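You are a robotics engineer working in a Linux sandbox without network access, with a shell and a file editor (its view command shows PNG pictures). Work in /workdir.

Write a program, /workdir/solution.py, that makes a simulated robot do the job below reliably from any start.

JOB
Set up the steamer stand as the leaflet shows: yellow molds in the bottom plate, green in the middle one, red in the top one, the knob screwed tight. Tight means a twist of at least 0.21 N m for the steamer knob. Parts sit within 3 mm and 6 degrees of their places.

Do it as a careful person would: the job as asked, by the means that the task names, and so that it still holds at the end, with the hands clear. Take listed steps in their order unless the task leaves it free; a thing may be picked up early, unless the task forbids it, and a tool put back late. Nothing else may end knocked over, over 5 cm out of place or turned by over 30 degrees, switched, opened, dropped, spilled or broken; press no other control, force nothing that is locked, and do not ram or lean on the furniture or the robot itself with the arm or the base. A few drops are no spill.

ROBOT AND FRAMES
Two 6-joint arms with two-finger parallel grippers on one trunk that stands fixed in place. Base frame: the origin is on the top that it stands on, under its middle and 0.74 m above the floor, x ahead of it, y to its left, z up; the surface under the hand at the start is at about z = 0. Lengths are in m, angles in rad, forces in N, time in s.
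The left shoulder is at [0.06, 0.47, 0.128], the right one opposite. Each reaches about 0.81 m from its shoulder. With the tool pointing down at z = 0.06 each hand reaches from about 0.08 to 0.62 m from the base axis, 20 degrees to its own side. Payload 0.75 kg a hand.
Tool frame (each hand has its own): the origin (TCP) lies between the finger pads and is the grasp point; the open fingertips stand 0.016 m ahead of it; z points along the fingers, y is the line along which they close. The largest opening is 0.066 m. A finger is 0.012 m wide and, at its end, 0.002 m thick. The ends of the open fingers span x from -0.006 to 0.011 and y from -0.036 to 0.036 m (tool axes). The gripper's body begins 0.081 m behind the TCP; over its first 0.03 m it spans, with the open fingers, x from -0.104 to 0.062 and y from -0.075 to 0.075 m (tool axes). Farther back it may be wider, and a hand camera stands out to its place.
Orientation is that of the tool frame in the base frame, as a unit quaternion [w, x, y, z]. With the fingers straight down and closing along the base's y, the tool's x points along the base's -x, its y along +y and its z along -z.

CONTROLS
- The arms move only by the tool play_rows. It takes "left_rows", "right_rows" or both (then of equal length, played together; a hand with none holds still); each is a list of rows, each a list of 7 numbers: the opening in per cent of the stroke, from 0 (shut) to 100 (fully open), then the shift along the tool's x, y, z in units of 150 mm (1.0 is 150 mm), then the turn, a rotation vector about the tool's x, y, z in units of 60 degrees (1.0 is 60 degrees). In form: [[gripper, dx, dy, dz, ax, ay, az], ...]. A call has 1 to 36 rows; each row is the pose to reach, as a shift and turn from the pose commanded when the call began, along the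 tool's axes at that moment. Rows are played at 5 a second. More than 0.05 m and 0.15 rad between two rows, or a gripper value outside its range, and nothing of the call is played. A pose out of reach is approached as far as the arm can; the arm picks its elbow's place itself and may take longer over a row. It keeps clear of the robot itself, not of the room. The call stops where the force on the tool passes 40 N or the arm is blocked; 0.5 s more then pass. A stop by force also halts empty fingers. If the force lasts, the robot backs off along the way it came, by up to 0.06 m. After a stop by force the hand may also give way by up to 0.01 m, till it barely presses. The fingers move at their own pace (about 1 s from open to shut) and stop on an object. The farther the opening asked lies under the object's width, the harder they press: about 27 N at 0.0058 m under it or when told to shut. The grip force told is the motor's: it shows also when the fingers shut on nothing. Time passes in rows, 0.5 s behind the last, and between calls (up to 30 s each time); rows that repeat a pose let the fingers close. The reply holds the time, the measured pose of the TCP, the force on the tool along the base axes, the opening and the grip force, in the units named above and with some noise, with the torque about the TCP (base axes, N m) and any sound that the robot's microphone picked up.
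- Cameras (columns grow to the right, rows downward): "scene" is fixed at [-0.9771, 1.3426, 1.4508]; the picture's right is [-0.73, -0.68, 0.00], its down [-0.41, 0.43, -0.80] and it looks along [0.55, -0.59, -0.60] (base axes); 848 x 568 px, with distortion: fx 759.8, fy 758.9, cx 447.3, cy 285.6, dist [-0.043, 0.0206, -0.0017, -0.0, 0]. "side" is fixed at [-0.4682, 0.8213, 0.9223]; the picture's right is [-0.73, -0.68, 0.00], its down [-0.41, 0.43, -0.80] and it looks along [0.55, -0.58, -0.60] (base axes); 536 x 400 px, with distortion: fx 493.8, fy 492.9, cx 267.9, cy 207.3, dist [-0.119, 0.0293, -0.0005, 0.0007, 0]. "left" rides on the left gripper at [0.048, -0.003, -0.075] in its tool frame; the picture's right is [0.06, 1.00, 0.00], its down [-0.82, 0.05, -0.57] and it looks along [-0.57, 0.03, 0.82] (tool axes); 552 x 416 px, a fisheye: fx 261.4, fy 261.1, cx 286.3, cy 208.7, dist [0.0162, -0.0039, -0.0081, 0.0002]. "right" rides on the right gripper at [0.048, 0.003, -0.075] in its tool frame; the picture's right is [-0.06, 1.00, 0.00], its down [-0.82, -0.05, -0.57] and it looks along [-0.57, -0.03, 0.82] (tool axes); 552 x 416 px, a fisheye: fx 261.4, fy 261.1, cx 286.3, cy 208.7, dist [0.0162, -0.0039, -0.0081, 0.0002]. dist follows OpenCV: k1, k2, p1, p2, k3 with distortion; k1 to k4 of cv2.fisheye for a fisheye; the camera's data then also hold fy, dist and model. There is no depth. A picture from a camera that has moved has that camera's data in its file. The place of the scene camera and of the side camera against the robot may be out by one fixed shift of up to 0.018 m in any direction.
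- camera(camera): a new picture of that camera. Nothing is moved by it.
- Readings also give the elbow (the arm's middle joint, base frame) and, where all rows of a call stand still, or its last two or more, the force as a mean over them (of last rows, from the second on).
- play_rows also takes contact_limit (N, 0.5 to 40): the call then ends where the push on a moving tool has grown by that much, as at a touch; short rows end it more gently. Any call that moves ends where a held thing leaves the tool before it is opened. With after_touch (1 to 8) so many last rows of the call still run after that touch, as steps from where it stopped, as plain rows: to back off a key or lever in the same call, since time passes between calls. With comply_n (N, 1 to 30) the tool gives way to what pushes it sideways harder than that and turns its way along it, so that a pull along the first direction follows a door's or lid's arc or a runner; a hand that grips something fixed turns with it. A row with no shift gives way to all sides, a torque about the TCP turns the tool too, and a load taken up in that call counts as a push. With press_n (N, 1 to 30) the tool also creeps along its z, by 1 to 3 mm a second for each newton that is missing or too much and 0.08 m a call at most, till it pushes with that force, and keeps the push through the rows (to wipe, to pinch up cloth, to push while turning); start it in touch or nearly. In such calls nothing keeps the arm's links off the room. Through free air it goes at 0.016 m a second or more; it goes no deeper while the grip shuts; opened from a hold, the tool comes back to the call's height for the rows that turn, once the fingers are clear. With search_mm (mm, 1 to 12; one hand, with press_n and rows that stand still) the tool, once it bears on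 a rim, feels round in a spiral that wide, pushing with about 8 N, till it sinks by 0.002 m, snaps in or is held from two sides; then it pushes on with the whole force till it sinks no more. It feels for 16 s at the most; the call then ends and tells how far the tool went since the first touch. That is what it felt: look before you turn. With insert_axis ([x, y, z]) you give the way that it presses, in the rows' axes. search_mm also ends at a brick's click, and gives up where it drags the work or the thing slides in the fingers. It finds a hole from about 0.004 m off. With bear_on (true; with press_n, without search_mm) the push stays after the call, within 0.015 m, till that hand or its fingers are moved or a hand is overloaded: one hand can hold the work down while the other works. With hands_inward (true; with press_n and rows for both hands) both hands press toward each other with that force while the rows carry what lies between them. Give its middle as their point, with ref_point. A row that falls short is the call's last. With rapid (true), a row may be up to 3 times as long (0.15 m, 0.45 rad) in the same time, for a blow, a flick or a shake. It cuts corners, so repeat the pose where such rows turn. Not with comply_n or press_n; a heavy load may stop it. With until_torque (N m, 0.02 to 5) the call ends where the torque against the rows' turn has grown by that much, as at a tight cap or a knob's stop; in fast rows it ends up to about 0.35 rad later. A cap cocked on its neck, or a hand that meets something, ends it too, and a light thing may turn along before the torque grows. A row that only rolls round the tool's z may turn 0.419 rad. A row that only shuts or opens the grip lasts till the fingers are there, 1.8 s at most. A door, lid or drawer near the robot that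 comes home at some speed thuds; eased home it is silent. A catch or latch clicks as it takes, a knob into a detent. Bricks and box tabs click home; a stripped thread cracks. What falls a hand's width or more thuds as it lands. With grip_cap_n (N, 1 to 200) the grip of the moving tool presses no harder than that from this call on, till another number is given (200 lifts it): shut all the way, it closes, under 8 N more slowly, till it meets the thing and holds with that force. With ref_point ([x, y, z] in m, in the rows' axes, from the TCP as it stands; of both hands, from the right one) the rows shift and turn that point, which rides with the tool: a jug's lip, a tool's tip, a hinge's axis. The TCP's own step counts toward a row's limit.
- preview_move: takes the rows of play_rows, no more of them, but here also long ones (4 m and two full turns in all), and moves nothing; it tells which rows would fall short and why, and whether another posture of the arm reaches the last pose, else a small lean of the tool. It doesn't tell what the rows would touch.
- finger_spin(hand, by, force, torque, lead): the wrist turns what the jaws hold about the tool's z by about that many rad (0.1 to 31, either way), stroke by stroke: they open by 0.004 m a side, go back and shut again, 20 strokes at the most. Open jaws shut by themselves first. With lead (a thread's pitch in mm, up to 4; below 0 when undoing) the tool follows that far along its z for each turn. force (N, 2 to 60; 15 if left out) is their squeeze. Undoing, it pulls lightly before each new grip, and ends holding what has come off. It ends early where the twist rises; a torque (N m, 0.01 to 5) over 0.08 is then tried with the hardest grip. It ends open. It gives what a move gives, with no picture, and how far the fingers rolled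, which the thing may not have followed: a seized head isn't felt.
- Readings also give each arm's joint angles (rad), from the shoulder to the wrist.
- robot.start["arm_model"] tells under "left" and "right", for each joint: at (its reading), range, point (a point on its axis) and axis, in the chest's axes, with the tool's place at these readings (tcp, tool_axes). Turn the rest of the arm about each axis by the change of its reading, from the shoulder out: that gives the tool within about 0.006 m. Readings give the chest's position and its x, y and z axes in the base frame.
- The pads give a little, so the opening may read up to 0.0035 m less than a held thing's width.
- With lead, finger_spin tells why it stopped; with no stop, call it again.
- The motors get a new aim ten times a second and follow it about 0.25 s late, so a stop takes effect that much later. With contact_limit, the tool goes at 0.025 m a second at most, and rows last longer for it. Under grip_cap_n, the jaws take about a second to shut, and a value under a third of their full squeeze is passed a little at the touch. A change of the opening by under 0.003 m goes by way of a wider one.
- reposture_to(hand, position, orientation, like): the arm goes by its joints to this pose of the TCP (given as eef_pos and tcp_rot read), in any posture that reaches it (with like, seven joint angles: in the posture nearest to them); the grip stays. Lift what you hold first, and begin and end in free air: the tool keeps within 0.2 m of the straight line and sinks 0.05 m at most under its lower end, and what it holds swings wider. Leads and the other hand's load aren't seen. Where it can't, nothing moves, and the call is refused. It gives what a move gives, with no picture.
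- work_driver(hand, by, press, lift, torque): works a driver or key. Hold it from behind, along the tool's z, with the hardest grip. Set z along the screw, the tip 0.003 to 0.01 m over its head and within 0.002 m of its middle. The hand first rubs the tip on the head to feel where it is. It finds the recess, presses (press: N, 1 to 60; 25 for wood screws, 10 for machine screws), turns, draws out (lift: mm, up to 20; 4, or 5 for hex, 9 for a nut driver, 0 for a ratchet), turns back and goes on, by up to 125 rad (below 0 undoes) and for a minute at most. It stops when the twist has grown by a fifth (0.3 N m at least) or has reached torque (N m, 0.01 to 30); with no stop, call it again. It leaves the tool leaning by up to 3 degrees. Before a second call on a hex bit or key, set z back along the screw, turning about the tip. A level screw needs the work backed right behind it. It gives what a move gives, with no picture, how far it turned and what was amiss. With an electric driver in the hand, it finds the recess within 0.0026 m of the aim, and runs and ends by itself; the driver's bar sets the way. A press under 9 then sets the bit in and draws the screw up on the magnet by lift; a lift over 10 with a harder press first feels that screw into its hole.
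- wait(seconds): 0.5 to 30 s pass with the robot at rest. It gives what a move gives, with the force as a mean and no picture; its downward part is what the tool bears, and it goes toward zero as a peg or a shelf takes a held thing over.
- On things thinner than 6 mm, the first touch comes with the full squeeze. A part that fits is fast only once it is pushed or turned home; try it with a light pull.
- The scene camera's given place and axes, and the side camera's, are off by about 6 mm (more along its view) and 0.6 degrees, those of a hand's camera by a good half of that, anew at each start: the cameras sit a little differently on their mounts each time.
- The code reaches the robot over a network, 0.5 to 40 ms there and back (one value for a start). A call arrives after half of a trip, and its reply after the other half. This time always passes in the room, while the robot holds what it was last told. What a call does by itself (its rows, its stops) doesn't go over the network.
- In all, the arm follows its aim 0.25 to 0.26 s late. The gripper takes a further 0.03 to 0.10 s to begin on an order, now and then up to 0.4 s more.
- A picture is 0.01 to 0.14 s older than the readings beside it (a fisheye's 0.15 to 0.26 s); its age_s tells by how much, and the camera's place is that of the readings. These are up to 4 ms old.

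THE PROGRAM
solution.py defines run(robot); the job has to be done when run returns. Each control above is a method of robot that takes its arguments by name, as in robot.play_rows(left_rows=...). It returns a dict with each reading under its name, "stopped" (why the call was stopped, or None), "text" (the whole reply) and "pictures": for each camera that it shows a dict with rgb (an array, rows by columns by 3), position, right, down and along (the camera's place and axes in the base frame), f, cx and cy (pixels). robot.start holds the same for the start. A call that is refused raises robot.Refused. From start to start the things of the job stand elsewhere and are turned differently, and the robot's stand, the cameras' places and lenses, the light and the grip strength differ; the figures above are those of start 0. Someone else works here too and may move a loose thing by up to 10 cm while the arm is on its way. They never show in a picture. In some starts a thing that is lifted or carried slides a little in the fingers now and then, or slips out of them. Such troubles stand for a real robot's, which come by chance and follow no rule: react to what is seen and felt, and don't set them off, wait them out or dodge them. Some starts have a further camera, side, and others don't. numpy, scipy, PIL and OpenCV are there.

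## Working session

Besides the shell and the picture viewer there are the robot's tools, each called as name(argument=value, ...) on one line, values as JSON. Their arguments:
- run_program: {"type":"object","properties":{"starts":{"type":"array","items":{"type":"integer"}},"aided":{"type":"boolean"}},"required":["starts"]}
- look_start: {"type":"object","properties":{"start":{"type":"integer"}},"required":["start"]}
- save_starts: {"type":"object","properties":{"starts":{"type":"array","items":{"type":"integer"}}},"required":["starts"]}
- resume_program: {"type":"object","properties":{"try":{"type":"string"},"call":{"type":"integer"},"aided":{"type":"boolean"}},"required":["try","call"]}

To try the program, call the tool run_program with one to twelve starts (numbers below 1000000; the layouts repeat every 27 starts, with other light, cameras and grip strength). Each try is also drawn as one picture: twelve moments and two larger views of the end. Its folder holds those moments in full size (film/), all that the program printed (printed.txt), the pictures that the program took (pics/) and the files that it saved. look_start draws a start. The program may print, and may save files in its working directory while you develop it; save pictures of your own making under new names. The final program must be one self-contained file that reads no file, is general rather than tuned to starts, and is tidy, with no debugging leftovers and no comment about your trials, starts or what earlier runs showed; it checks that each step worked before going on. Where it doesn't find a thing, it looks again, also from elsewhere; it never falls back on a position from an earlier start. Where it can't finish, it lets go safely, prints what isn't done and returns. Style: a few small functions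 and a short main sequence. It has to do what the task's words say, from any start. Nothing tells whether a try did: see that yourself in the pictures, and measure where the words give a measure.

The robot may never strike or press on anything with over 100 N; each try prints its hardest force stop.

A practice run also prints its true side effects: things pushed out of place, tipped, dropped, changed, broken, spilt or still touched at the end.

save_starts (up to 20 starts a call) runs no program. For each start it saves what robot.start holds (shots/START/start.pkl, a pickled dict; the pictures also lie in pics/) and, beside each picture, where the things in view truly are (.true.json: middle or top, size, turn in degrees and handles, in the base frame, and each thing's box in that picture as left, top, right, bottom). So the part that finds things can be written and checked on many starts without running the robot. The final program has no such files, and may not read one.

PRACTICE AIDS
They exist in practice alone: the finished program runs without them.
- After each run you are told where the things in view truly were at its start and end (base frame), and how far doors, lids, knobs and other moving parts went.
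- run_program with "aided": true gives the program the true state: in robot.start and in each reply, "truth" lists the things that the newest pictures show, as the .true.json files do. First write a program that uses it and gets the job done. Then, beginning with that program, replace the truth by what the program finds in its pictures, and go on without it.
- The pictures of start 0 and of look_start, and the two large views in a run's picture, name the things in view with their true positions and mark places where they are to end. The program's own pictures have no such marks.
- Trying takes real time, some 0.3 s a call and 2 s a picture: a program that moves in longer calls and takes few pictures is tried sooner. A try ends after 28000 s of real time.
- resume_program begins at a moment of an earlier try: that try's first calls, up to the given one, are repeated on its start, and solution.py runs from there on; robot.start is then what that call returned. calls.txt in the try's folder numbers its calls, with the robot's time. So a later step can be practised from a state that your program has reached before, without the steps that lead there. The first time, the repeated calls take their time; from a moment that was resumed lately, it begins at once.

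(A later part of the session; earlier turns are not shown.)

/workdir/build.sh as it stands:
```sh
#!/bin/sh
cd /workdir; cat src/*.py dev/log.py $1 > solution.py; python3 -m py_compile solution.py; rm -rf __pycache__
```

```bash
cd /workdir && ./build.sh && wc -l solution.py && ls && cat src/*.py
```

```text
1134 solution.py
build.sh
dev
old
pics
runs
shots
solution.py
src
start0
sum.sh
tr.sh
"""Assemble the steamer stand: plate, three molds, three times over, then the knob."""
from collections import namedtuple
from contextlib import suppress
from functools import partial
from itertools import product

import cv2
import numpy as np
from scipy.optimize import least_squares
from scipy.spatial.transform import Rotation

DEG = np.pi / 180
inv, norm = np.linalg.inv, np.linalg.norm


class Trouble(Exception):
    """A step did not come out as it should."""


# ---------------------------------------------------------------- poses (4 x 4 matrices)

def pose(shift=(0, 0, 0), turn=(0, 0, 0)):
    """Pose(s) from a shift and a rotation vector."""
    shift, turn = np.broadcast_arrays(np.asarray(shift, float), np.asarray(turn, float))
    T = np.zeros(shift.shape[:-1] + (4, 4))
    T[..., :3, :3] = Rotation.from_rotvec(np.array(turn)).as_matrix()
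    T[..., :3, 3], T[..., 3, 3] = shift, 1
    return T


def about_z(angle):
    return pose(turn=np.multiply.outer(angle, (0, 0, 1)))


def about_y(angle):
    return pose(turn=np.multiply.outer(angle, (0, 1, 0)))


def up(height):
    return pose(np.multiply.outer(height, (0, 0, 1)))


def place(T):
    return T[..., :3, 3]


def turn_of(T):
    return Rotation.from_matrix(T[..., :3, :3]).as_rotvec()


def heading(T):
    """How far T is turned about the vertical, by its y axis."""
    return np.arctan2(-T[0, 1], T[1, 1])


def tilt(T):
    return np.arccos(np.clip(T[2, 2], -1, 1))


def apply(T, points):
    return points @ np.swapaxes(T[..., :3, :3], -1, -2) + T[..., None, :3, 3]


def wrap(angle, period=2 * np.pi):
    return (angle + period / 2) % period - period / 2


def gap(A, B):
    """Level distance between two poses."""
    return norm(A[..., :2, 3] - B[..., :2, 3], axis=-1)


def agree(A, B, shift, lean):
    """Whether two poses lie within a distance, and their z axes within so many degrees."""
    return norm(place(A) - place(B)) < shift and tilt(inv(A) @ B) < lean * DEG


def grid(*axes):
    return np.stack(np.meshgrid(*axes, indexing="ij"), -1).reshape(-1, len(axes)).astype(float)


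def spread(limit, step):
    return np.arange(-limit, limit + step / 2, step)


def sweep(x=0, y=0, z=0, rx=0, ry=0, rz=0):
    """Poses for all combinations of these shifts (mm) and turns (degrees)."""
    values = grid(x, y, z, rx, ry, rz)
    return pose(values[:, :3] / 1000, values[:, 3:] * DEG)


# ---------------------------------------------------------------- pictures
# A model gives a part's outline as seen from an eye: rows of a point, the direction of the edge
# there, and its sort. PLAIN is any edge; the other sorts are darker or of that colour inside.

PLAIN, DARK, YELLOW, GREEN, RED = range(5)


def likeness(rgb):
    """For each pixel and each sort, how much it looks like it (over 0.5: it does). PLAIN is grey."""
    top = rgb.max(2)
    grey = rgb[(rgb.min(2) > 0.7 * top) & (top > 50) & (top < 245)]
    r, g, b = np.moveaxis(rgb / np.median(grey / grey.mean(1, keepdims=True), 0), 2, 0)
    top = np.maximum(r, g) + 10
    plain = 0.85 - abs(r - b) / top - abs(r - g) / top
    dark = np.minimum(1.25 - top / np.median(grey), plain + 0.3)
    return np.dstack([plain, dark, (np.minimum(g, 2 * r - g) - b) / top + 0.03, (g - r) / top + 0.25, (r - g) / top])


class View:
    """A hand camera's picture with the camera's pose."""

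    def __init__(self, picture, camera):
        self.lens, self.camera = picture, camera
        self.rgb = cv2.GaussianBlur(picture["rgb"].astype(np.float32), (0, 0), 0.7)
        self.like = likeness(self.rgb)
        tone = 16 * np.sqrt(self.rgb + 15)
        self.slopes = [cv2.Scharr(image, -1, 1, 0) / 32 + 1j * cv2.Scharr(image, -1, 0, 1) / 32
                       for image in (tone, np.dstack([2 * tone.max(2), -150 * self.like[..., 2:].clip(0.2, 0.8)]))]
        v, u = np.indices(self.rgb.shape[:2])
        self.open = (np.hypot(u - picture["cx"], v - picture["cy"]) < 1.05 * picture["f"]).astype(np.uint8)

    def project(self, points):
        """Pixels as complex numbers: column + i row."""
        x, y, z = np.moveaxis((points - place(self.camera)) @ self.camera[:3, :3], -1, 0).astype(np.float32)
        r = np.hypot(x, y) + 1e-9
        angle = np.arctan2(r, z)
        scale = angle * np.polyval(np.float32([*self.lens["dist"][::-1], 1]), angle ** 2) / r
        return self.lens["cx"] + self.lens["f"] * scale * x + 1j * (self.lens["cy"] + self.lens["fy"] * scale * y)

    def hide(self, *loops):
        """Leave out what lies behind a polygon in space; further loops are holes in it."""
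        edges = [self.project(np.concatenate(np.linspace(loop, np.roll(loop, -1, 0), 8, axis=1))) for loop in loops]
        pixels = [np.rint(np.c_[edge.real, edge.imag]).astype(np.int32) for edge in edges]
        cv2.fillPoly(self.open, pixels, 0)
        cv2.polylines(self.open, pixels, True, 0, 5)

    @staticmethod
    def sample(image, pixels):
        if np.iscomplexobj(image):
            return View.sample(image.real, pixels) + 1j * View.sample(image.imag, pixels)
        return cv2.remap(image, np.float32(pixels.real), np.float32(pixels.imag), cv2.INTER_LINEAR)

    def share(self, sort, points):
        """For each row of points, the share that is in sight and looks like this sort."""
        return self.sample((5 * self.like[..., sort] - 1.75).clip(0, 1) * self.open, self.project(points)).mean(1)

    def outline(self, model, T):
        return model(place(inv(T) @ self.camera))

    def trace(self, outline, T):
        """Pixels and unit normals of an outline at the pose(s) T."""
        pixels = self.project(apply(T, outline[:, :3]))
        along = self.project(apply(T, outline[:, :3] + 5e-4 * outline[:, 3:6])) - pixels
        return pixels, -1j * along / (abs(along) + 1e-9)

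    def field(self, blur):
        """Blurred directions of the edges of each sort; the angle of PLAIN ones is doubled."""
        plain, signed = (self.slopes[0] ** 2).sum(2), self.slopes[1] * abs(self.slopes[1])
        field = np.dstack([plain, signed])
        field *= self.open[..., None] / (abs(field) + 20)
        return cv2.GaussianBlur(field.view(np.float32), (0, 0), blur).view(np.complex64)

    def match(self, field, model, poses):
        """How well the outline follows the picture's edges at each of many like poses."""
        outline = self.outline(model, poses[len(poses) // 2])
        outline = outline[::1 + len(outline) // 100]
        sorts = outline[:, 6].astype(int)
        pixels, normals = self.trace(outline, poses)
        rows, columns = [np.rint(p).astype(int).clip(0, n - 1) for p, n in zip((pixels.imag, pixels.real), field.shape)]
        return (field[rows, columns, sorts] * np.where(sorts, normals, normals ** 2).conj()).real.mean(1)

    def edges(self, pixels, normals, sorts, reach):
        """Signed distance along each normal to the likeliest edge, and whether there is one."""
        steps, each = np.arange(-reach - 1, reach + 1.01, 0.5), np.arange(len(pixels))
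        sorts = np.where((sorts == DARK) | (reach > 3), sorts, PLAIN)
        plain, signed = [self.sample(slope, pixels[:, None] + steps * normals[:, None]) * normals.conj()[:, None, None]
                         for slope in self.slopes]
        slope = np.where(sorts[:, None], signed[each, :, sorts - 1], norm(plain.real, axis=2) + 1j * norm(plain.imag, axis=2))
        across = cv2.GaussianBlur(slope.real.clip(0), (5, 1), 1)
        before, here, after = across[:, :-2], across[:, 1:-1], across[:, 2:]
        peak = (here >= before) & (here > after) & (here > 2 * abs(slope.imag[:, 1:-1])) & (here > 2.5)
        pick = each, (peak * np.sqrt(here) * np.exp(-(steps[1:-1] / reach) ** 2)).argmax(1)
        fine = 0.25 * (before - after) / np.minimum(before - 2 * here + after, -1e-6)
        return (steps[1:-1] + fine)[pick], peak.any(1)

    def compare(self, model, T, nudged, reach):
        """For each outline point: how it moves with the nudges, how far off its edge is, whether
        there is one, and whether it is in sight."""
        outline = self.outline(model, T)
        pixels, normals = self.trace(outline, T)
        motion = ((self.project(apply(nudged, outline[:, :3])) - pixels) * normals.conj()).real.T
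        miss, found = self.edges(pixels, normals, outline[:, 6].astype(int), reach)
        return motion, miss, found, self.sample(self.open, pixels[None])[0] > 0


def best(views, model, poses, blur=1.5):
    """The pose at which the model's outline matches the pictures best."""
    return poses[sum(view.match(view.field(blur), model, poses) for view in views).argmax()]


def fit(views, model, T, shift=0.01, turn=0.1, reaches=(6, 4, 3, 2, 2)):
    """Refine a pose that is known to about shift and turn (own axes). Also gives the share of the
    outline in sight that lies on edges."""
    prior = 1 / np.r_[np.broadcast_to(shift, 3), np.broadcast_to(turn, 3)] ** 2
    x, nudge = np.zeros(6), 2e-4
    for reach in reaches:
        poses = T @ pose(*np.hsplit(x + nudge * np.eye(7, 6, -1), 2))
        motion, miss, found, seen = map(np.concatenate, zip(*[v.compare(model, poses[0], poses[1:], reach) for v in views]))
        J = motion / nudge
        for scale in reach * np.array([1, 0.5, 0.25, 0.25, 0.25]):
            weight = (seen & found) / (1 + (miss / scale) ** 2) / (reach / 2) ** 2
            step = np.linalg.solve((J.T * weight) @ J + np.diag(prior), J.T @ (weight * miss) - prior * x)
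            x, miss = x + step, miss - J @ step
    support = (seen & found & (abs(miss) < 0.8)).sum() / max(seen.sum(), 0.4 * len(seen) / len(views))
    return T @ pose(x[:3], x[3:]), support


# ---------------------------------------------------------------- the parts' shapes

ROD, COLLAR, TIER = 0.181, 0.03, 0.045                  # heights of the rod, the collar and a plate with its hub
KNOB_HEIGHT = 0.197                                     # of its head, halfway down the thread
HOLES = about_z(np.array([0, 120, 240]) * DEG) @ pose((0.04, 0, 0))
MOLD = np.array([(11.5, -14), (16, -9), (18.2, -0.5), (21.8, 0), (21.8, 13)]) / 1000    # radius and height
KNOB = np.array([(8, -28), (8, -7.5), (15.2, -7), (15.2, 4), (12.5, 7)]) / 1000
FINGER = np.array([(16.8, 19.5, -25), (8.5, 2.2, 16), (8.5, 0, 16), (-1.3, 0, 16), (-16.1, 4.1, -25),
                   (-32, 8, -70), (30, 8, -85), (42, 45, -60), (33, 30, -42), (19, 24, -36)]) / 1000


def ring(radius, z, count, centre=(0, 0), lobes=0):
    way = np.exp(1j * np.linspace(0, 2 * np.pi, count, endpoint=False))
    edge = complex(*centre) + way * (radius + lobes * (way ** 8).real)
    along = way * (1j - 8 * lobes / radius * (way ** 8).imag)
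    return np.c_[edge.real, edge.imag, np.full(count, z), along.real, along.imag, np.zeros((count, 2))]


def line(start, end, count):
    way = np.subtract(end, start)
    return np.c_[start + np.linspace(0.1, 0.9, count)[:, None] * way, np.tile([*way / norm(way), PLAIN], (count, 1))]


def flanks(radius, low, high, eye, count):
    """The two sides of a cylinder."""
    toward, half = np.arctan2(eye[1], eye[0]), np.arccos(min(1, radius / norm(eye[:2])))
    sides = [radius * np.array([np.cos(a), np.sin(a)]) for a in (toward - half, toward + half)]
    return np.vstack([line((*side, low), (*side, high), count) for side in sides])


def facing(circle, eye):
    """Which points of a ring lie on the side toward the eye."""
    return (np.cross(circle[:, 3:6], (0, 0, 1)) * (eye - circle[:, :3])).sum(1) > 0


def passing(outline, eye, profile):
    """The outline's points whose lines of sight miss a body of this profile."""
    z = np.r_[profile[:, 1], np.linspace(*profile[[0, -1], 1], 28)][:, None, None]
    way = eye - outline[:, :3]
    distance = norm(outline[:, :2] + way[:, :2] * (z - outline[:, 2:3]) / (way[:, 2:] + 1e-9), axis=2)
    return (distance > np.interp(z[:, 0], profile[:, 1], profile[:, 0]) - 0.0001).all(0)


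def enclosing(outline, eye, z, sort):
    """The outline as the border, of this sort, round the point at height z on the axis."""
    outward = (np.cross(outline[:, 3:6], outline[:, :3] - eye) * (outline[:, :3] - (0, 0, z))).sum(1)
    return np.c_[outline[:, :3], outline[:, 3:6] * np.sign(outward)[:, None], np.full(len(outline), sort)]


def finger_corners(opening):
    return [(FINGER + (0, opening / 2, 0)) * (1, side, 1) for side in (1, -1)]


def finger_outline(opening, eye):
    return np.vstack([line(c[i], c[i + 1], count) for c in finger_corners(opening)
                      for i, count in ((0, 25), (2, 8), (3, 25))])


def plate_outline(eye):
    """Origin in the middle of the upper face, x toward one of the large holes."""
    parts = [ring(0.066, 0, 90)]
    for hole in HOLES[:, :2, 3]:
        parts += [ring(0.0191, 0, 36, hole)] + [ring(0.0025, 0, 8, -k * hole) for k in (0.7, 1.05, 1.4)]
    face = np.vstack(parts)
    return np.vstack([face[passing(face, eye, grid(0.01, (0, 0.042)))], ring(0.0041, 0.042, 20)])


def deck(plates):
    """Height of the upper face of the topmost of so many plates."""
    return COLLAR + plates * TIER - 0.042


def stand_outline(plates, filled, eye):
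    """The rod, with the foot or with the topmost plate and its molds. Origin under the middle of the foot."""
    hub = COLLAR + plates * TIER
    marks, tip = ring(0.0038, ROD - 0.02, 16 * (plates < 3)), ring(0.0027, ROD, 16)
    if plates:
        base = plate_outline(eye - (0, 0, deck(plates))) + (0, 0, deck(plates), 0, 0, 0, 0)
    else:
        base, marks = ring(0.058, 0.004, 96), np.vstack([marks, ring(0.0096, 0.005, 24), ring(0.0096, hub, 24)])
    base = np.vstack([base, flanks(0.009 if plates else 0.0096, hub - 0.027, hub, eye, 8)])
    for seat in place(up(deck(plates)) @ HOLES[filled]):
        mold, shift = mold_outline(YELLOW + plates - 1, eye - seat), np.r_[seat, 0, 0, 0, 0]
        base = np.vstack([base[passing(base - shift, eye - seat, MOLD[3:])], mold[mold[:, 6] != DARK] + shift])
    return np.vstack([base, marks[facing(marks, eye)], tip[~facing(tip, eye)], flanks(0.0039, hub, ROD, eye, 36 - 9 * plates)])


def mold_outline(colour, eye):
    """Origin in the middle of the shoulder that rests on the plate."""
    body = np.vstack([ring(r, z, 24 if z > 0 else 48) for r, z in MOLD] + [flanks(0.0218, 0, 0.013, eye, 5)])
    mouth = ring(0.0198, 0.013, 48)
    return np.vstack([enclosing(body[passing(body, eye, MOLD)], eye, 0.003, colour), enclosing(mouth, eye, 0.013, DARK)])


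def knob_outline(eye):
    """Origin in the middle of the head, x toward one of the eight lobes."""
    smooth, lobed = [np.vstack([ring(r, z, int(r * 4300), lobes=depth * (r > 0.01)) for r, z in KNOB]
                               + [flanks(0.008, -0.028, -0.007, eye, 8)]) for depth in (0, 0.0008)]
    return enclosing(lobed[passing(smooth, eye, KNOB)], eye, 0, DARK)


# ---------------------------------------------------------------- arms

UPPER_ARM, FOREARM, HAND, ELBOW_BEND = 0.30585, 0.3, 0.19974, 0.196
< truncated lines 336-780 >
...del, best(views, model, pose(place(T)) @ trials, 2.5), *doubt) for T in (self.stand, *elsewhere)]
        T, support = max(fits, key=lambda result: result[1])
        trace('stand', self.plates, T, self.filled, round(support, 2))
        if support < 0.22:
            raise Trouble("the stand is not where it was")
        self.stand = T

    def find_stand(self, arm):
        """Find the stand again, even if it was moved. Gives the picture."""
        rim = ring(0.066, deck(self.plates), 48) if self.plates else ring(0.058, 0.004, 48)
        for view in self.circle(arm, self.stand, 4):
            with suppress(Trouble):
                self.sight_stand([view], 45, best([view], lambda eye: rim, around(self.stand, 0, 120, 3), 2))
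                return view
        raise Trouble("the stand is not to be seen")

    def inspect(self, arm):
        """See which molds are in the stand's top plate or lie on it."""
        view, kind = self.find_stand(arm), MOLDS[self.plates - 1]
        shares = view.share(kind.colour, apply(self.seats(), ring(0.015, 0.006, 24)[:, :3]))
        trace('shares', shares.round(2))
        self.filled = [hole for hole in self.filled if shares[hole] > 0.4]
        self.note([view], kind, around(self.stand, deck(self.plates) + 0.01, 70, 2))
        for hole in set(np.flatnonzero(shares > 0.4)) - set(self.filled):
            self.enter(Part(kind, self.seats()[hole], 1))


# ---------------------------------------------------------------- handling

GAPE = 0.018                                            # how much wider than a part the fingers come down
SWING = 5.6                                             # rad that the wrist turns the knob at a time
TIGHT = 0.21                                            # N m


def plan(bench, arm, part, goal):
    """The grip (tool pose in the part's axes) that serves best both where the part lies and at the
    goal, the goal turned to suit it, and whether there is room for it."""
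    kind, turns = part.kind, sweep(rz=np.arange(0, 360, part.kind.period))
    take, put = [np.array([arm.rate(T @ turns @ grip, kind.width + gape,
                                    bench.posts(arm, T[0, 3] + kind.posts[0][0] + 0.02), HOVER) for grip in kind.grips])
                 for T, gape in ((part.pose, GAPE), (up(0.004) @ goal, 0.01))]
    worst = np.minimum(take.max(1), put.max(1))
    choice = np.argmax(2 * worst + take.max(1) + put.max(1) - 2 * kind.grips[:, 2, 2])
    trace('plan', kind.name, choice, take[choice].max().round(2), put[choice].max().round(2))
    turn = turns[take[choice].argmax()]
    return turn @ kind.grips[choice], goal @ turns[put[choice].argmax()] @ inv(turn), worst[choice] > 0


def pick(bench, arm, part, goal):
    """Take a part up. Gives the goal, turned as it suits the grip."""
    bench.use(arm).grip = STROKE
    for _ in range(4):
        grip, turned_goal, possible = plan(bench, arm, part, goal)
        before, part = part, bench.look_again(arm, part, grip)
        like = part.pose @ sweep(rz=np.arange(0, 360, part.kind.period))
        part = part._replace(pose=like[norm(turn_of(inv(before.pose) @ like), axis=1).argmin()])
        if possible and agree(before.pose @ grip, part.pose @ grip, 0.008, 10):
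            break
    else:
        raise Trouble(f"there is no sure way to grip the {part.kind.name}")
    arm.grip = part.kind.width + GAPE
    bench.go(arm, up(HOVER - 0.01) @ part.pose @ grip)
    arm.settle(part.pose @ grip)
    arm.grasp(part.kind)
    bench.forget(part)
    if bench.stand is None or gap(part.pose, bench.stand) > 0.09:
        arm.vacated = part.pose
    arm.load, arm.held = part, inv(arm.tool) @ part.pose
    arm.move(up(0.03) @ arm.tool)
    if part.kind is not FOOT:
        look_in_hand(arm)
    return turned_goal


def let_go(arm):
    """Open, and rise clear of the part."""
    arm.load = None
    arm.set_grip(min(STROKE, arm.opening + 0.012))
    arm.move(up(HOVER) @ arm.tool)


def set_down(bench, arm, spot):
    turned, posts = spot @ sweep(rz=range(0, 360, 10)), bench.posts(arm, spot[0, 3] + 0.04)
    goal = turned[arm.rate(up(0.004) @ turned @ inv(arm.held), arm.opening + 0.01, posts, HOVER).argmax()]
    part = arm.load._replace(pose=goal)
    bench.go(arm, up(0.02) @ goal @ inv(arm.held))
    arm.sink(goal @ inv(arm.held), np.arange(-0.012, 0.005, 0.004))
    let_go(arm)
    bench.loose.append(part)


def thread(bench, arm, kind, underside):
    """Fetch a part and get the rod's tip into its bore. Gives the tool's pose at the entry."""
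    entry = inv(bench.stand) @ pick(bench, arm, bench.find(kind), bench.stand @ up(ROD + underside))
    for radius, count in ((0.001, 0), (0.0018, 6), (0.0034, 10)):
        middle = up(0.02) @ bench.stand @ entry @ inv(arm.held)
        beside = middle @ sweep(y=(-100, 100) if kind is PLATE else (-50, 50))
        beside = beside[arm.rate(beside, kind.width, bench.posts(arm, 0), 0).argmax()]
        bench.sight_stand([look_in_hand(bench.go(arm, T)) for T in (beside, middle)], turns=0)
        for nudge in [(0, 0, 0), *ring(radius, 0, count)[:, :3]]:
            goal = pose(nudge) @ bench.stand @ entry @ inv(arm.held)
            arm.settle(up(0.005) @ goal, 0.0005)
            inside = arm.sink(goal, (0.002, 0.006, 0.01), 0.0045)
            trace('peck', np.round(nudge, 4), inside, ((place(arm.tool) - place(goal)) * 1000).round(1), arm.reply[arm.name + '_force'])
            if inside:
                arm.load = None
                return goal
    raise Trouble(f"the {kind.name} does not go onto the rod")


def free_hands(bench):
    """After trouble: rise clear, and put back whatever is still held."""
    for arm in bench.arms:
        if arm.load and arm.opening > arm.load.kind.width / 3:
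            arm.move(up(0.02) @ arm.tool)
        elif arm.adrift or not arm.grip:
            let_go(arm)
        if arm.adrift:
            arm.anchor()
        if arm.load:
            set_down(bench, arm, arm.vacated)


# ---------------------------------------------------------------- steps

def wake(bench):
    """Calibrate the hand cameras."""
    for arm in bench.arms:
        if not any(bench.lookout(arm, number).calibrate() for number in (1, 0, 4)):
            raise Trouble(f"the {arm.name} camera does not show the fingertips")


def true_up(bench):
    """Find the joints' zero errors: with them the foot stands level and at one place in every picture."""
    bench.loose = []
    foot = bench.find(FOOT)
    seen = [[(arm.angles, inv(arm.tool) @ part.pose) for view in bench.circle(arm, foot.pose, 7)
             for part in spot([view], FOOT, around(foot.pose, 0, 80, 4))[-1:]] for arm in bench.arms]
    if min(map(len, seen)) < 4:
        raise Trouble("the foot is not seen well enough")

    def misfit(x):
        terms = []
        for arm, offsets, pairs in zip(bench.arms, (x[:6], x[6:12]), seen):
            q, feet = map(np.array, zip(*pairs))
            feet = arm.forward(q + offsets) @ feet
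            drift = place(arm.forward(q + offsets) - arm.forward(q)).mean(0)
            terms += [(place(feet) - (*x[12:], 0)) / (0.001, 0.001, 0.002), feet[:, :2, 2] / 0.006,
                      drift / 0.006, offsets / (0.04, 0.03, 0.03, 0.1, 0.06, 0.04)]
        return np.concatenate([term.ravel() for term in terms])

    rough = least_squares(misfit, np.r_[np.zeros(12), foot.pose[:2, 3]], loss="soft_l1")
    result = least_squares(misfit, rough.x, loss="cauchy")
    trace('offsets', (result.x[:12] / DEG).round(1), result.x[12:], [len(s) for s in seen], np.percentile(abs(result.fun), (50, 75, 90)).round(2))
    if np.percentile(abs(result.fun), 75) > 2:
        raise Trouble("the pictures of the foot disagree")
    bench.left.offsets, bench.right.offsets, middle = np.split(result.x, (6, 12))
    bench.loose = [foot._replace(pose=pose((*middle, 0)))]


def place_foot(bench):
    """Have the foot stand on bare table where both arms work well; it is moved only if need be."""
    bench.stand = None
    foot, views = bench.find(FOOT), bench.survey()
    spots = around(foot.pose, 0, 250, 5)
    rim = apply(spots, np.vstack([ring(r, 0.005, 24)[:, :3] for r in (0.03, 0.055, 0.068)]))
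    taken = np.max([view.sample(np.float32(view.like[..., PLAIN] < 0.5) * view.open, view.project(rim)) for view in views], 0)
    faults = [gap(spots, pose(bench.left.shoulder)) - 0.47, gap(spots, pose(bench.right.shoulder)) - 0.565,
              0.23 - spots[:, 0, 3], taken.mean(1)]
    faults += [0.08 + part.kind.posts[0][0] - gap(spots, part.pose) for part in bench.loose if part is not foot]
    goal = spots[(np.clip(faults, 0, None).sum(0) + 0.1 * gap(spots, foot.pose)).argmin()]
    trace('foot to', goal)
    if gap(goal, foot.pose) > 0.012:
        set_down(bench, bench.left, pick(bench, bench.left, foot, goal))
        foot = bench.find(FOOT)
    bench.forget(foot)
    x, y = bench.right.shoulder[:2] - foot.pose[:2, 3]
    bench.bearing = np.arctan2(y, x)                    # one hole of each plate faces the right arm
    bench.stand = pose(place(foot.pose)) @ about_z(bench.bearing)


def line_up(bench):
    """Turn the top plate, if need be, until its holes stand over those of the others."""
    arm = bench.left
    for _ in range(5):
        bench.find_stand(arm)
        error = wrap(bench.bearing - heading(bench.stand), 120 * DEG)
        trace('line', error / DEG)
        if abs(error) < (4 if bench.plates == 1 else 2.3) * DEG:
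            bench.bearing -= error / bench.plates
            return
        plate = Part(PLATE, bench.stand @ up(deck(bench.plates) + 0.006), 1)
        grip, arm.grip = plan(bench, arm, plate, plate.pose)[0], PLATE.width + GAPE
        bench.go(arm, up(HOVER) @ plate.pose @ grip).settle(plate.pose @ grip)
        arm.grasp(PLATE)
        bench.sight_stand([arm.look()], 24)
        arm.move(plate.pose @ about_z(wrap(bench.bearing - heading(bench.stand), 120 * DEG)) @ grip)
        let_go(arm)
    raise Trouble("the plates do not line up")


def add_plate(bench, tier):
    arm, depth = bench.left, ROD + 0.003 - deck(tier)
    if not bench.plates:
        place_foot(bench)
    if bench.plates < tier:
        bench.find_stand(arm)
        entry = thread(bench, arm, PLATE, 0.003)
        bench.plates, bench.filled = tier, []
        down = arm.sink(entry, [*np.arange(0.018, depth - 0.004, 0.008), depth], 0.008)
        trace('down', down, ((place(arm.tool) - place(up(-depth) @ entry)) * 1000).round(1), arm.reply[arm.name + '_force'])
        let_go(arm)
    line_up(bench)


def add_mold(bench, kind, hole):
    arm = bench.right
    seat = inv(bench.stand) @ pick(bench, arm, bench.find(kind), bench.seats()[hole])
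    bench.sight_stand([look_in_hand(bench.go(arm, up(HOVER) @ bench.stand @ seat @ inv(arm.held)))], 6)
    goal = bench.stand @ seat @ inv(arm.held)
    arm.settle(up(0.018) @ goal)
    down = arm.sink(goal, (-0.01, -0.004))
    trace('down', down, ((place(arm.tool) - place(goal)) * 1000).round(1))
    let_go(arm)
    mold = locate(bench.peer(arm, goal), kind, bench.seats()[hole])
    trace('seated', kind.name, mold.pose, 'off', fmt(inv(bench.seats()[hole]) @ mold.pose), round(mold.support, 2))
    off = inv(bench.seats()[hole]) @ mold.pose
    if mold.support < 0.2 or norm(off[:2, 3]) > 0.005 or off[2, 3] + kind.posts[0][0] * tilt(off) > 0.005:
        raise Trouble(f"the {kind.name} does not sit in its hole")
    bench.filled.append(hole)


def fill_plate(bench, kind):
    bench.inspect(bench.right)
    for hole in (2, 1, 0):
        if hole not in bench.filled:
            add_mold(bench, kind, hole)
    bench.inspect(bench.right)
    if len(bench.filled) < 3:
        raise Trouble(f"a {kind.name} has left its hole")
    line_up(bench)


def grip_knob(bench, arm, aside, force):
    """Grip the knob from straight above, the wrist wound back and its axis so far aside, and bear down
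    so that the foot does not spin."""
    def over(T):
        q = arm.joints(pose(place(T)) @ up(0.006) @ about_y(np.pi))
        return arm.forward(np.r_[q[:5], -SWING / 2]) @ pose((-aside, 0, 0))

    guess = bench.stand @ up(KNOB_HEIGHT)
    bench.go(arm, up(HOVER) @ over(guess)).move(over(guess))
    knob = locate([arm.look()], CAP, guess)
    trace('again', 'knob', knob.pose, knob.support)
    if knob.support < 0.15:
        raise Trouble("the knob is not on the rod")
    bench.stand[:2, 3] = knob.pose[:2, 3]
    arm.settle(over(knob.pose), 0.0007)
    arm.grasp(CAP)
    arm.bear_down(force)


def run_down(bench, arm):
    """Turn the knob by one swing of the wrist. Tells whether it has come up against the hub."""
    grip_knob(bench, arm, 0, 12)
    with suppress(Trouble):
        arm.play(arm.command @ about_z(np.linspace(0, SWING, 29)), until_torque=0.18)
    seated = arm.adrift or arm.reply[arm.name + "_moment"][2] > 0.24
    trace('swing', arm.reply['stopped'], arm.reply['left_moment'], arm.reply['left_force'])
    free_hands(bench)
    return seated


def tighten(bench, arm):
    """Turn the knob on slowly. Gives the twist that it has borne, less the wrist's own friction."""
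    friction, torques = np.mean([arm.twist() for _ in range(5)][1:]), [0, 0, 0]
    grip_knob(bench, arm, 0.003, 17)
    while np.mean(torques[-4:]) < 1.7 * TIGHT and len(torques) < 20:
        torques.append(arm.twist() - friction)
    trace('torques', friction, np.round(torques[3:], 2), arm.reply['left_force'], arm.opening)
    free_hands(bench)
    return np.convolve(torques, np.ones(4) / 4).max()


def add_knob(bench):
    knob = locate([bench.find_stand(bench.right)], CAP, bench.stand @ up(KNOB_HEIGHT))
    trace('on rod', 'knob', knob.pose, knob.support)
    if knob.support < 0.25:
        thread(bench, bench.right, CAP, 0.028)
        let_go(bench.right)
    bench.find_stand(bench.left)
    if not any(run_down(bench, bench.left) and tighten(bench, bench.left) > 1.25 * TIGHT for _ in range(10)):
        raise Trouble("the knob does not get tight")


def park(bench):
    for arm in bench.arms:
        bench.lookout(arm)


def attempt(bench, step):
    """Carry a step out; after trouble take stock and try again. Tells whether it was done."""
    for tries in range(6):
        try:
            free_hands(bench)
            if tries:
                bench.survey()
            step(bench)
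            return True
        except (Trouble, bench.left.robot.Refused) as trouble:
            print("Trouble:", trouble)
            trace('TROUBLE', trouble)
    return False


def run(robot):
    bench = Bench(robot)
    steps = {"camera calibration": wake, "arm calibration": true_up}
    for tier, kind in enumerate(MOLDS, 1):
        steps[f"plate {tier}"] = partial(add_plate, tier=tier)
        steps[f"{kind.name}s"] = partial(fill_plate, kind=kind)
    steps["knob"] = add_knob
    for name in list(steps):
        if not attempt(bench, steps[name]):
            print("Not done:", ", ".join(steps))
            break
        del steps[name]
    attempt(bench, park)
```

```bash
cd /workdir && cat src/d_arm.py
```

```text
# ---------------------------------------------------------------- arms

UPPER_ARM, FOREARM, HAND, ELBOW_BEND = 0.30585, 0.3, 0.19974, 0.196
JOINT_LOW = np.array([-3.0, -1.6, 0.33, -2.0, 0.25, -3.0])
JOINT_HIGH = np.array([3.0, 1.2, 2.95, 2.0, 2.15, 3.0])
SAG = np.array([0, -5, 10, 0, 1, 0]) / 1000             # rad by which the joints rest past their command,
DROOP = np.array([0, 45, 0, 0, 0, 0]) / 1000            # and more for each metre of reach
FRICTION = np.array([4.5, 8.5, 8.5, 3.5, 3, 5]) / 1000  # rad by which they trail it
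STIFFNESS = 250                                         # N m a rad, of shoulder and elbow
STROKE = 0.066
PAD = np.array([0.004, 0, 0.010])                       # middle of the pads, tool axes
FOREARM_BALLS = grid(0, 0, np.arange(-0.2, 0, 0.04), 0.033)


def grip_pose(side, lean):
    """Tool pose with the pads at the origin, the camera toward the bearing `side`, and the hand
    leaning away from that side by `lean` (degrees)."""
    return about_z(np.add(side, 180) * DEG) @ about_y(np.add(lean, 180) * DEG) @ pose(-PAD)


def hand_balls(opening):
    """Balls (x, y, z, radius) that fill the hand and the space before its camera, tool axes."""
    finger = np.vstack([grid((1, 7), 1, 13, 3), grid((-3, 8), 5, 0, 4), grid((-5, 8), 7, -12, 6),
                        grid((-8, 9), (8, 13), -26, 8), grid((-14, 3, 20), (10, 20), (-46, -66), 12)])
    fingers = [(finger + (0, 500 * opening, 0, 0)) * (1, side, 1, 1) for side in (1, -1)]
    rail = grid((-14, 14), range(-60, 61, 20), -97, 16)
    cameras = grid(46, 0, (-82, -100), 16), grid(26, 0, -42, 14), grid((-88, -65, -42), (-10, 10), -120, 20)
    return np.vstack([*fingers, rail, *cameras, grid(0, 0, (-135, -170, -205), 36)]) / 1000


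def clearance(balls, poses, posts):
    """Least gap from balls, at each of the poses, to each upright cylinder (x, y, radius, top), in
    units of a comfortable margin, which is wider for the larger balls."""
    points = apply(poses, balls[:, :3])[..., None, :]
    aside = np.hypot(points[..., 0] - posts[:, 0], points[..., 1] - posts[:, 1]) - posts[:, 2]
    above = points[..., 2] - posts[:, 3]
    distance = np.hypot(aside.clip(0), above.clip(0)) + np.maximum(aside, above).clip(max=0)
    return ((distance - balls[:, 3:]) / (0.001 + 0.6 * balls[:, 3:])).min(-2)


def straight(start, end, step):
    """Poses on the straight way between two."""
    shift, turn = place(end) - place(start), turn_of(inv(start) @ end)
    shares = np.linspace(0, 1, int(max(norm(shift) / step, norm(turn) / 0.1)) + 2)[1:, None]
    return pose(shares * shift) @ start @ pose(turn=shares * turn)


class Arm:
    """One arm, steered so that the joints' sag and friction are made up for."""

    def __init__(self, robot, name):
        self.robot, self.name = robot, name
        self.shoulder = np.add(robot.start["chest position"], robot.start["arm_model"][name]["point"][1])
        self.offsets = np.zeros(6)                      # true joint angles less their readings
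        self.read(robot.start)
        camera = robot.start["pictures"][name]
        axes = np.transpose([camera[key] for key in ("right", "down", "along")])
        self.given_mount = self.mount = inv(self.tool) @ pose(camera["position"], turn_of(axes))
        self.command, self.grip, self.sag = self.tool, STROKE, SAG.copy()
        self.adrift = True                              # the commanded pose is known only roughly
        self.vacated = None                             # where it last took a part from the bench
        self.load, self.held = None, None               # the part in the fingers and its pose in tool axes

    def read(self, reply):
        turn = Rotation.from_quat(np.roll(reply[self.name + "_tcp_rot"], -1)).as_rotvec()
        self.angles = self.joints(pose(reply[self.name + "_eef_pos"], turn))
        self.opening, self.reply = reply[self.name + "_opening"], reply

    @property
    def tool(self):
        return self.forward(self.angles + self.offsets)

    def wrist(self, q):
        elbow = pose(self.shoulder) @ about_z(q.T[0]) @ about_y(q.T[1] + ELBOW_BEND) @ up(UPPER_ARM)
        return elbow @ about_y(q.T[2] - ELBOW_BEND) @ up(FOREARM)

    def forward(self, q):
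        return self.wrist(q) @ about_z(q.T[3]) @ about_y(q.T[4]) @ about_z(q.T[5]) @ up(HAND)

    def joints(self, T):
        x, y, z = (place(T @ up(-HAND)) - self.shoulder).T
        span = np.sqrt(x * x + y * y + z * z)
        bend = np.arccos(np.clip((span ** 2 - UPPER_ARM ** 2 - FOREARM ** 2) / (2 * UPPER_ARM * FOREARM), -1, 1))
        raised = np.arccos(z / span) - np.arctan2(FOREARM * np.sin(bend), UPPER_ARM + FOREARM * np.cos(bend))
        W = (inv(about_z(np.arctan2(y, x)) @ about_y(raised + bend)) @ T).T
        return np.array([np.arctan2(y, x), raised - ELBOW_BEND, bend + ELBOW_BEND, np.arctan2(W[2, 1], W[2, 0]),
                         np.arccos(W[2, 2].clip(-1, 1)), np.arctan2(W[1, 2], -W[0, 2])]).T

    def room(self, q, balls, posts):
        return np.minimum(clearance(balls, self.forward(q), posts), clearance(FOREARM_BALLS, self.wrist(q), posts))

    def rate(self, poses, opening, posts, rise):
        """How good tool poses are that must also be reached higher by `rise`; under 0 is impossible."""
        q = self.joints(poses)
        both = np.array([q, self.joints(up(rise) @ poses)])
        slack = np.minimum(both - JOINT_LOW, JOINT_HIGH - both).min((0, 2))
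        ease = np.minimum(slack / 0.3, self.room(q, hand_balls(opening), posts).min(1))
        return np.tanh(1.5 * ease) * (1 - 0.03 * abs(q[:, 5]) - 0.03 * abs(q[:, 3]) - 0.5 * abs(poses[:, 2, 1]))

    def play(self, commands, **options):
        for i in range(0, len(commands), 36):
            steps = inv(self.command) @ commands[i:i + 36]
            rows = np.c_[np.full(len(steps), 100 * min(1, self.grip / STROKE)), place(steps) / 0.15, turn_of(steps) / (60 * DEG)]
            self.read(self.robot.play_rows(**{self.name + "_rows": rows.tolist()}, **options))
            self.command = commands[i:i + 36][-1]
            if self.reply["stopped"] or "out of reach" in self.reply["text"]:
                self.command, self.adrift = self.forward(self.angles), True
                raise Trouble(f"the {self.name} arm stopped: {self.reply['stopped'] or 'out of reach'}")

    def anchor(self):
        """In free air: command the present pose outright, so that it is known again."""
        turn = np.roll(Rotation.from_rotvec(turn_of(self.command)).as_quat(), 1)
        self.read(self.robot.reposture_to(hand=self.name, position=place(self.command).tolist(),
                                          orientation=turn.tolist()))
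        self.adrift, self.sag = False, SAG.copy()

    def follow(self, q, **options):
        way = np.tanh(np.diff([self.joints(self.tool), *q], axis=0) * len(q) / 0.002)
        sag = self.sag + np.outer(gap(self.forward(q), pose(self.shoulder)), DROOP)
        commands = np.vstack([self.joints(self.command), q - self.offsets - sag + FRICTION * way])
        self.play(self.forward(np.vstack([commands[:2].mean(0), commands[1:], commands[-1]])), **options)

    def move(self, goal, step=0.008, **options):
        self.follow(self.joints(straight(self.tool, goal, step)).clip(JOINT_LOW, JOINT_HIGH), **options)

    def settle(self, goal, within=0.001):
        """Move in free air, and correct until the readings agree."""
        for _ in range(6):
            self.move(goal)
            miss = norm(place(goal) - place(self.tool))
            if miss > (0.012 if self.tool[2, 3] > goal[2, 3] else 0.02):
                raise Trouble(f"the {self.name} hand met something")
            self.sag += 0.3 * (self.joints(self.tool) - self.joints(goal)).clip(-0.01, 0.01)
            if miss < within:
                return

    def sink(self, start, depths, slack=0.004):
        """Go down under a pose step by step; tells whether nothing held the hand up."""
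        for goal in up(-np.array(depths)) @ start:
            self.move(goal, 0.004)
            if self.tool[2, 3] - goal[2, 3] > slack:
                return False
        return True

    def route(self, goal, height, pace, swerve):
        """Joint angles for going up to a height, across, and down to the goal. With a pace under 1 the wrist
        turns early, over 1 late; a swerve leads away from the trunk. A load is kept level."""
        ends = [up(np.linspace(0, max(0, height - T[2, 3]), 8)) @ T for T in (self.tool, goal)]
        rise, fall = [self.joints(T).clip(JOINT_LOW, JOINT_HIGH) for T in ends]
        q = rise[-1] + (fall[-1] - rise[-1]) * np.linspace(0, 1, 30)[:, None] ** np.repeat([1 / pace, pace], 3).clip(1)
        q[:, 0] *= 1 - swerve * np.sin(np.linspace(0, np.pi, 30))
        for _ in range(2 * bool(self.load)):
            plumb = self.forward(q)[:, 2, :3]
            righting = pose(turn=np.cross(np.linspace(plumb[0], plumb[-1], 30), plumb))
            q = (q + wrap(self.joints(self.forward(q) @ up(-HAND) @ righting @ up(HAND)) - q)).clip(JOINT_LOW, JOINT_HIGH)
        q = np.vstack([rise, q, fall[::-1]])
        steps = inv(self.forward(q[:-1])) @ self.forward(q[1:])
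        sizes = norm(place(steps), axis=1) / 0.02, norm(turn_of(steps), axis=1) / 0.11, abs(np.diff(q.T)).max(0) / 0.16
        rows = np.cumsum([0, *np.max(sizes, 0)])
        return np.transpose([np.interp(np.linspace(0, rows[-1], int(rows[-1]) + 2), rows, angle) for angle in q.T])

    def travel(self, goal, posts):
        """Go to a pose by the lowest way that is clear."""
        balls = np.vstack([hand_balls(self.opening), hand_balls(self.grip or self.opening)])
        if self.load:
            shape = self.load.kind.balls
            balls = np.vstack([balls, np.c_[apply(self.held, shape[:, :3]), shape[:, 3]]])
        ways = []
        for height, manner in product(np.arange(0.03, 0.3, 0.025), [(1, 0), (0.3, 0), (3, 0), (1, 0.3)]):
            q = self.route(goal, height, *manner)
            room = self.room(q, balls, posts)
            if (room > np.minimum(0, room[[0, -1]].min(0) - 0.4)).all():
                ways.append((((1.5 - room).clip(0, 1.5) ** 2).sum() + 0.05 * len(q), q))
        if not ways:
            raise Trouble(f"the {self.name} arm has no clear way")
        self.follow(min(ways, key=lambda way: way[0])[1][1:])

    def set_grip(self, opening, **options):
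        self.grip = opening
        self.play(np.array([self.command] * 2), **options)

    def grasp(self, kind):
        self.set_grip(0)
        if abs(self.opening - kind.width) > 0.004:
            raise Trouble(f"the fingers missed the {kind.name}")

    def bear_down(self, force):
        """Have the soft joints press straight down with about this force."""
        levers = np.diff(self.forward(self.angles + 1e-4 * np.tri(7, 6, -1))[:, 2, 3]) / 1e-4
        self.play(self.forward(self.joints(self.command) - np.outer(np.linspace(0, force, 6), levers / STIFFNESS)))

    def twist(self):
        """Turn the wrist a little clockwise. Gives the torque that is then read."""
        self.play(self.command @ about_z([0.05] * 3))
        return self.reply[self.name + "_moment"][2]

    def picture(self):
        return self.robot.camera(camera=self.name)["pictures"][self.name]

    def look(self):
        view = View(self.picture(), self.tool @ self.mount)
        for corners in finger_corners(self.opening):
            view.hide(apply(self.tool, corners))
        return view

    def calibrate(self):
        """Find where the camera truly sits, from the fingertips in its picture."""
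        views, model = [View(self.picture(), self.given_mount)], partial(finger_outline, self.opening)
        rough = best(views, model, sweep(spread(8, 1), spread(8, 1), spread(16, 2)))
        fingers, support = fit(views, model, rough, 0.005, 0.004, (4, 3, 2, 2))
        self.mount = inv(fingers) @ self.given_mount
        return support > 0.7
```

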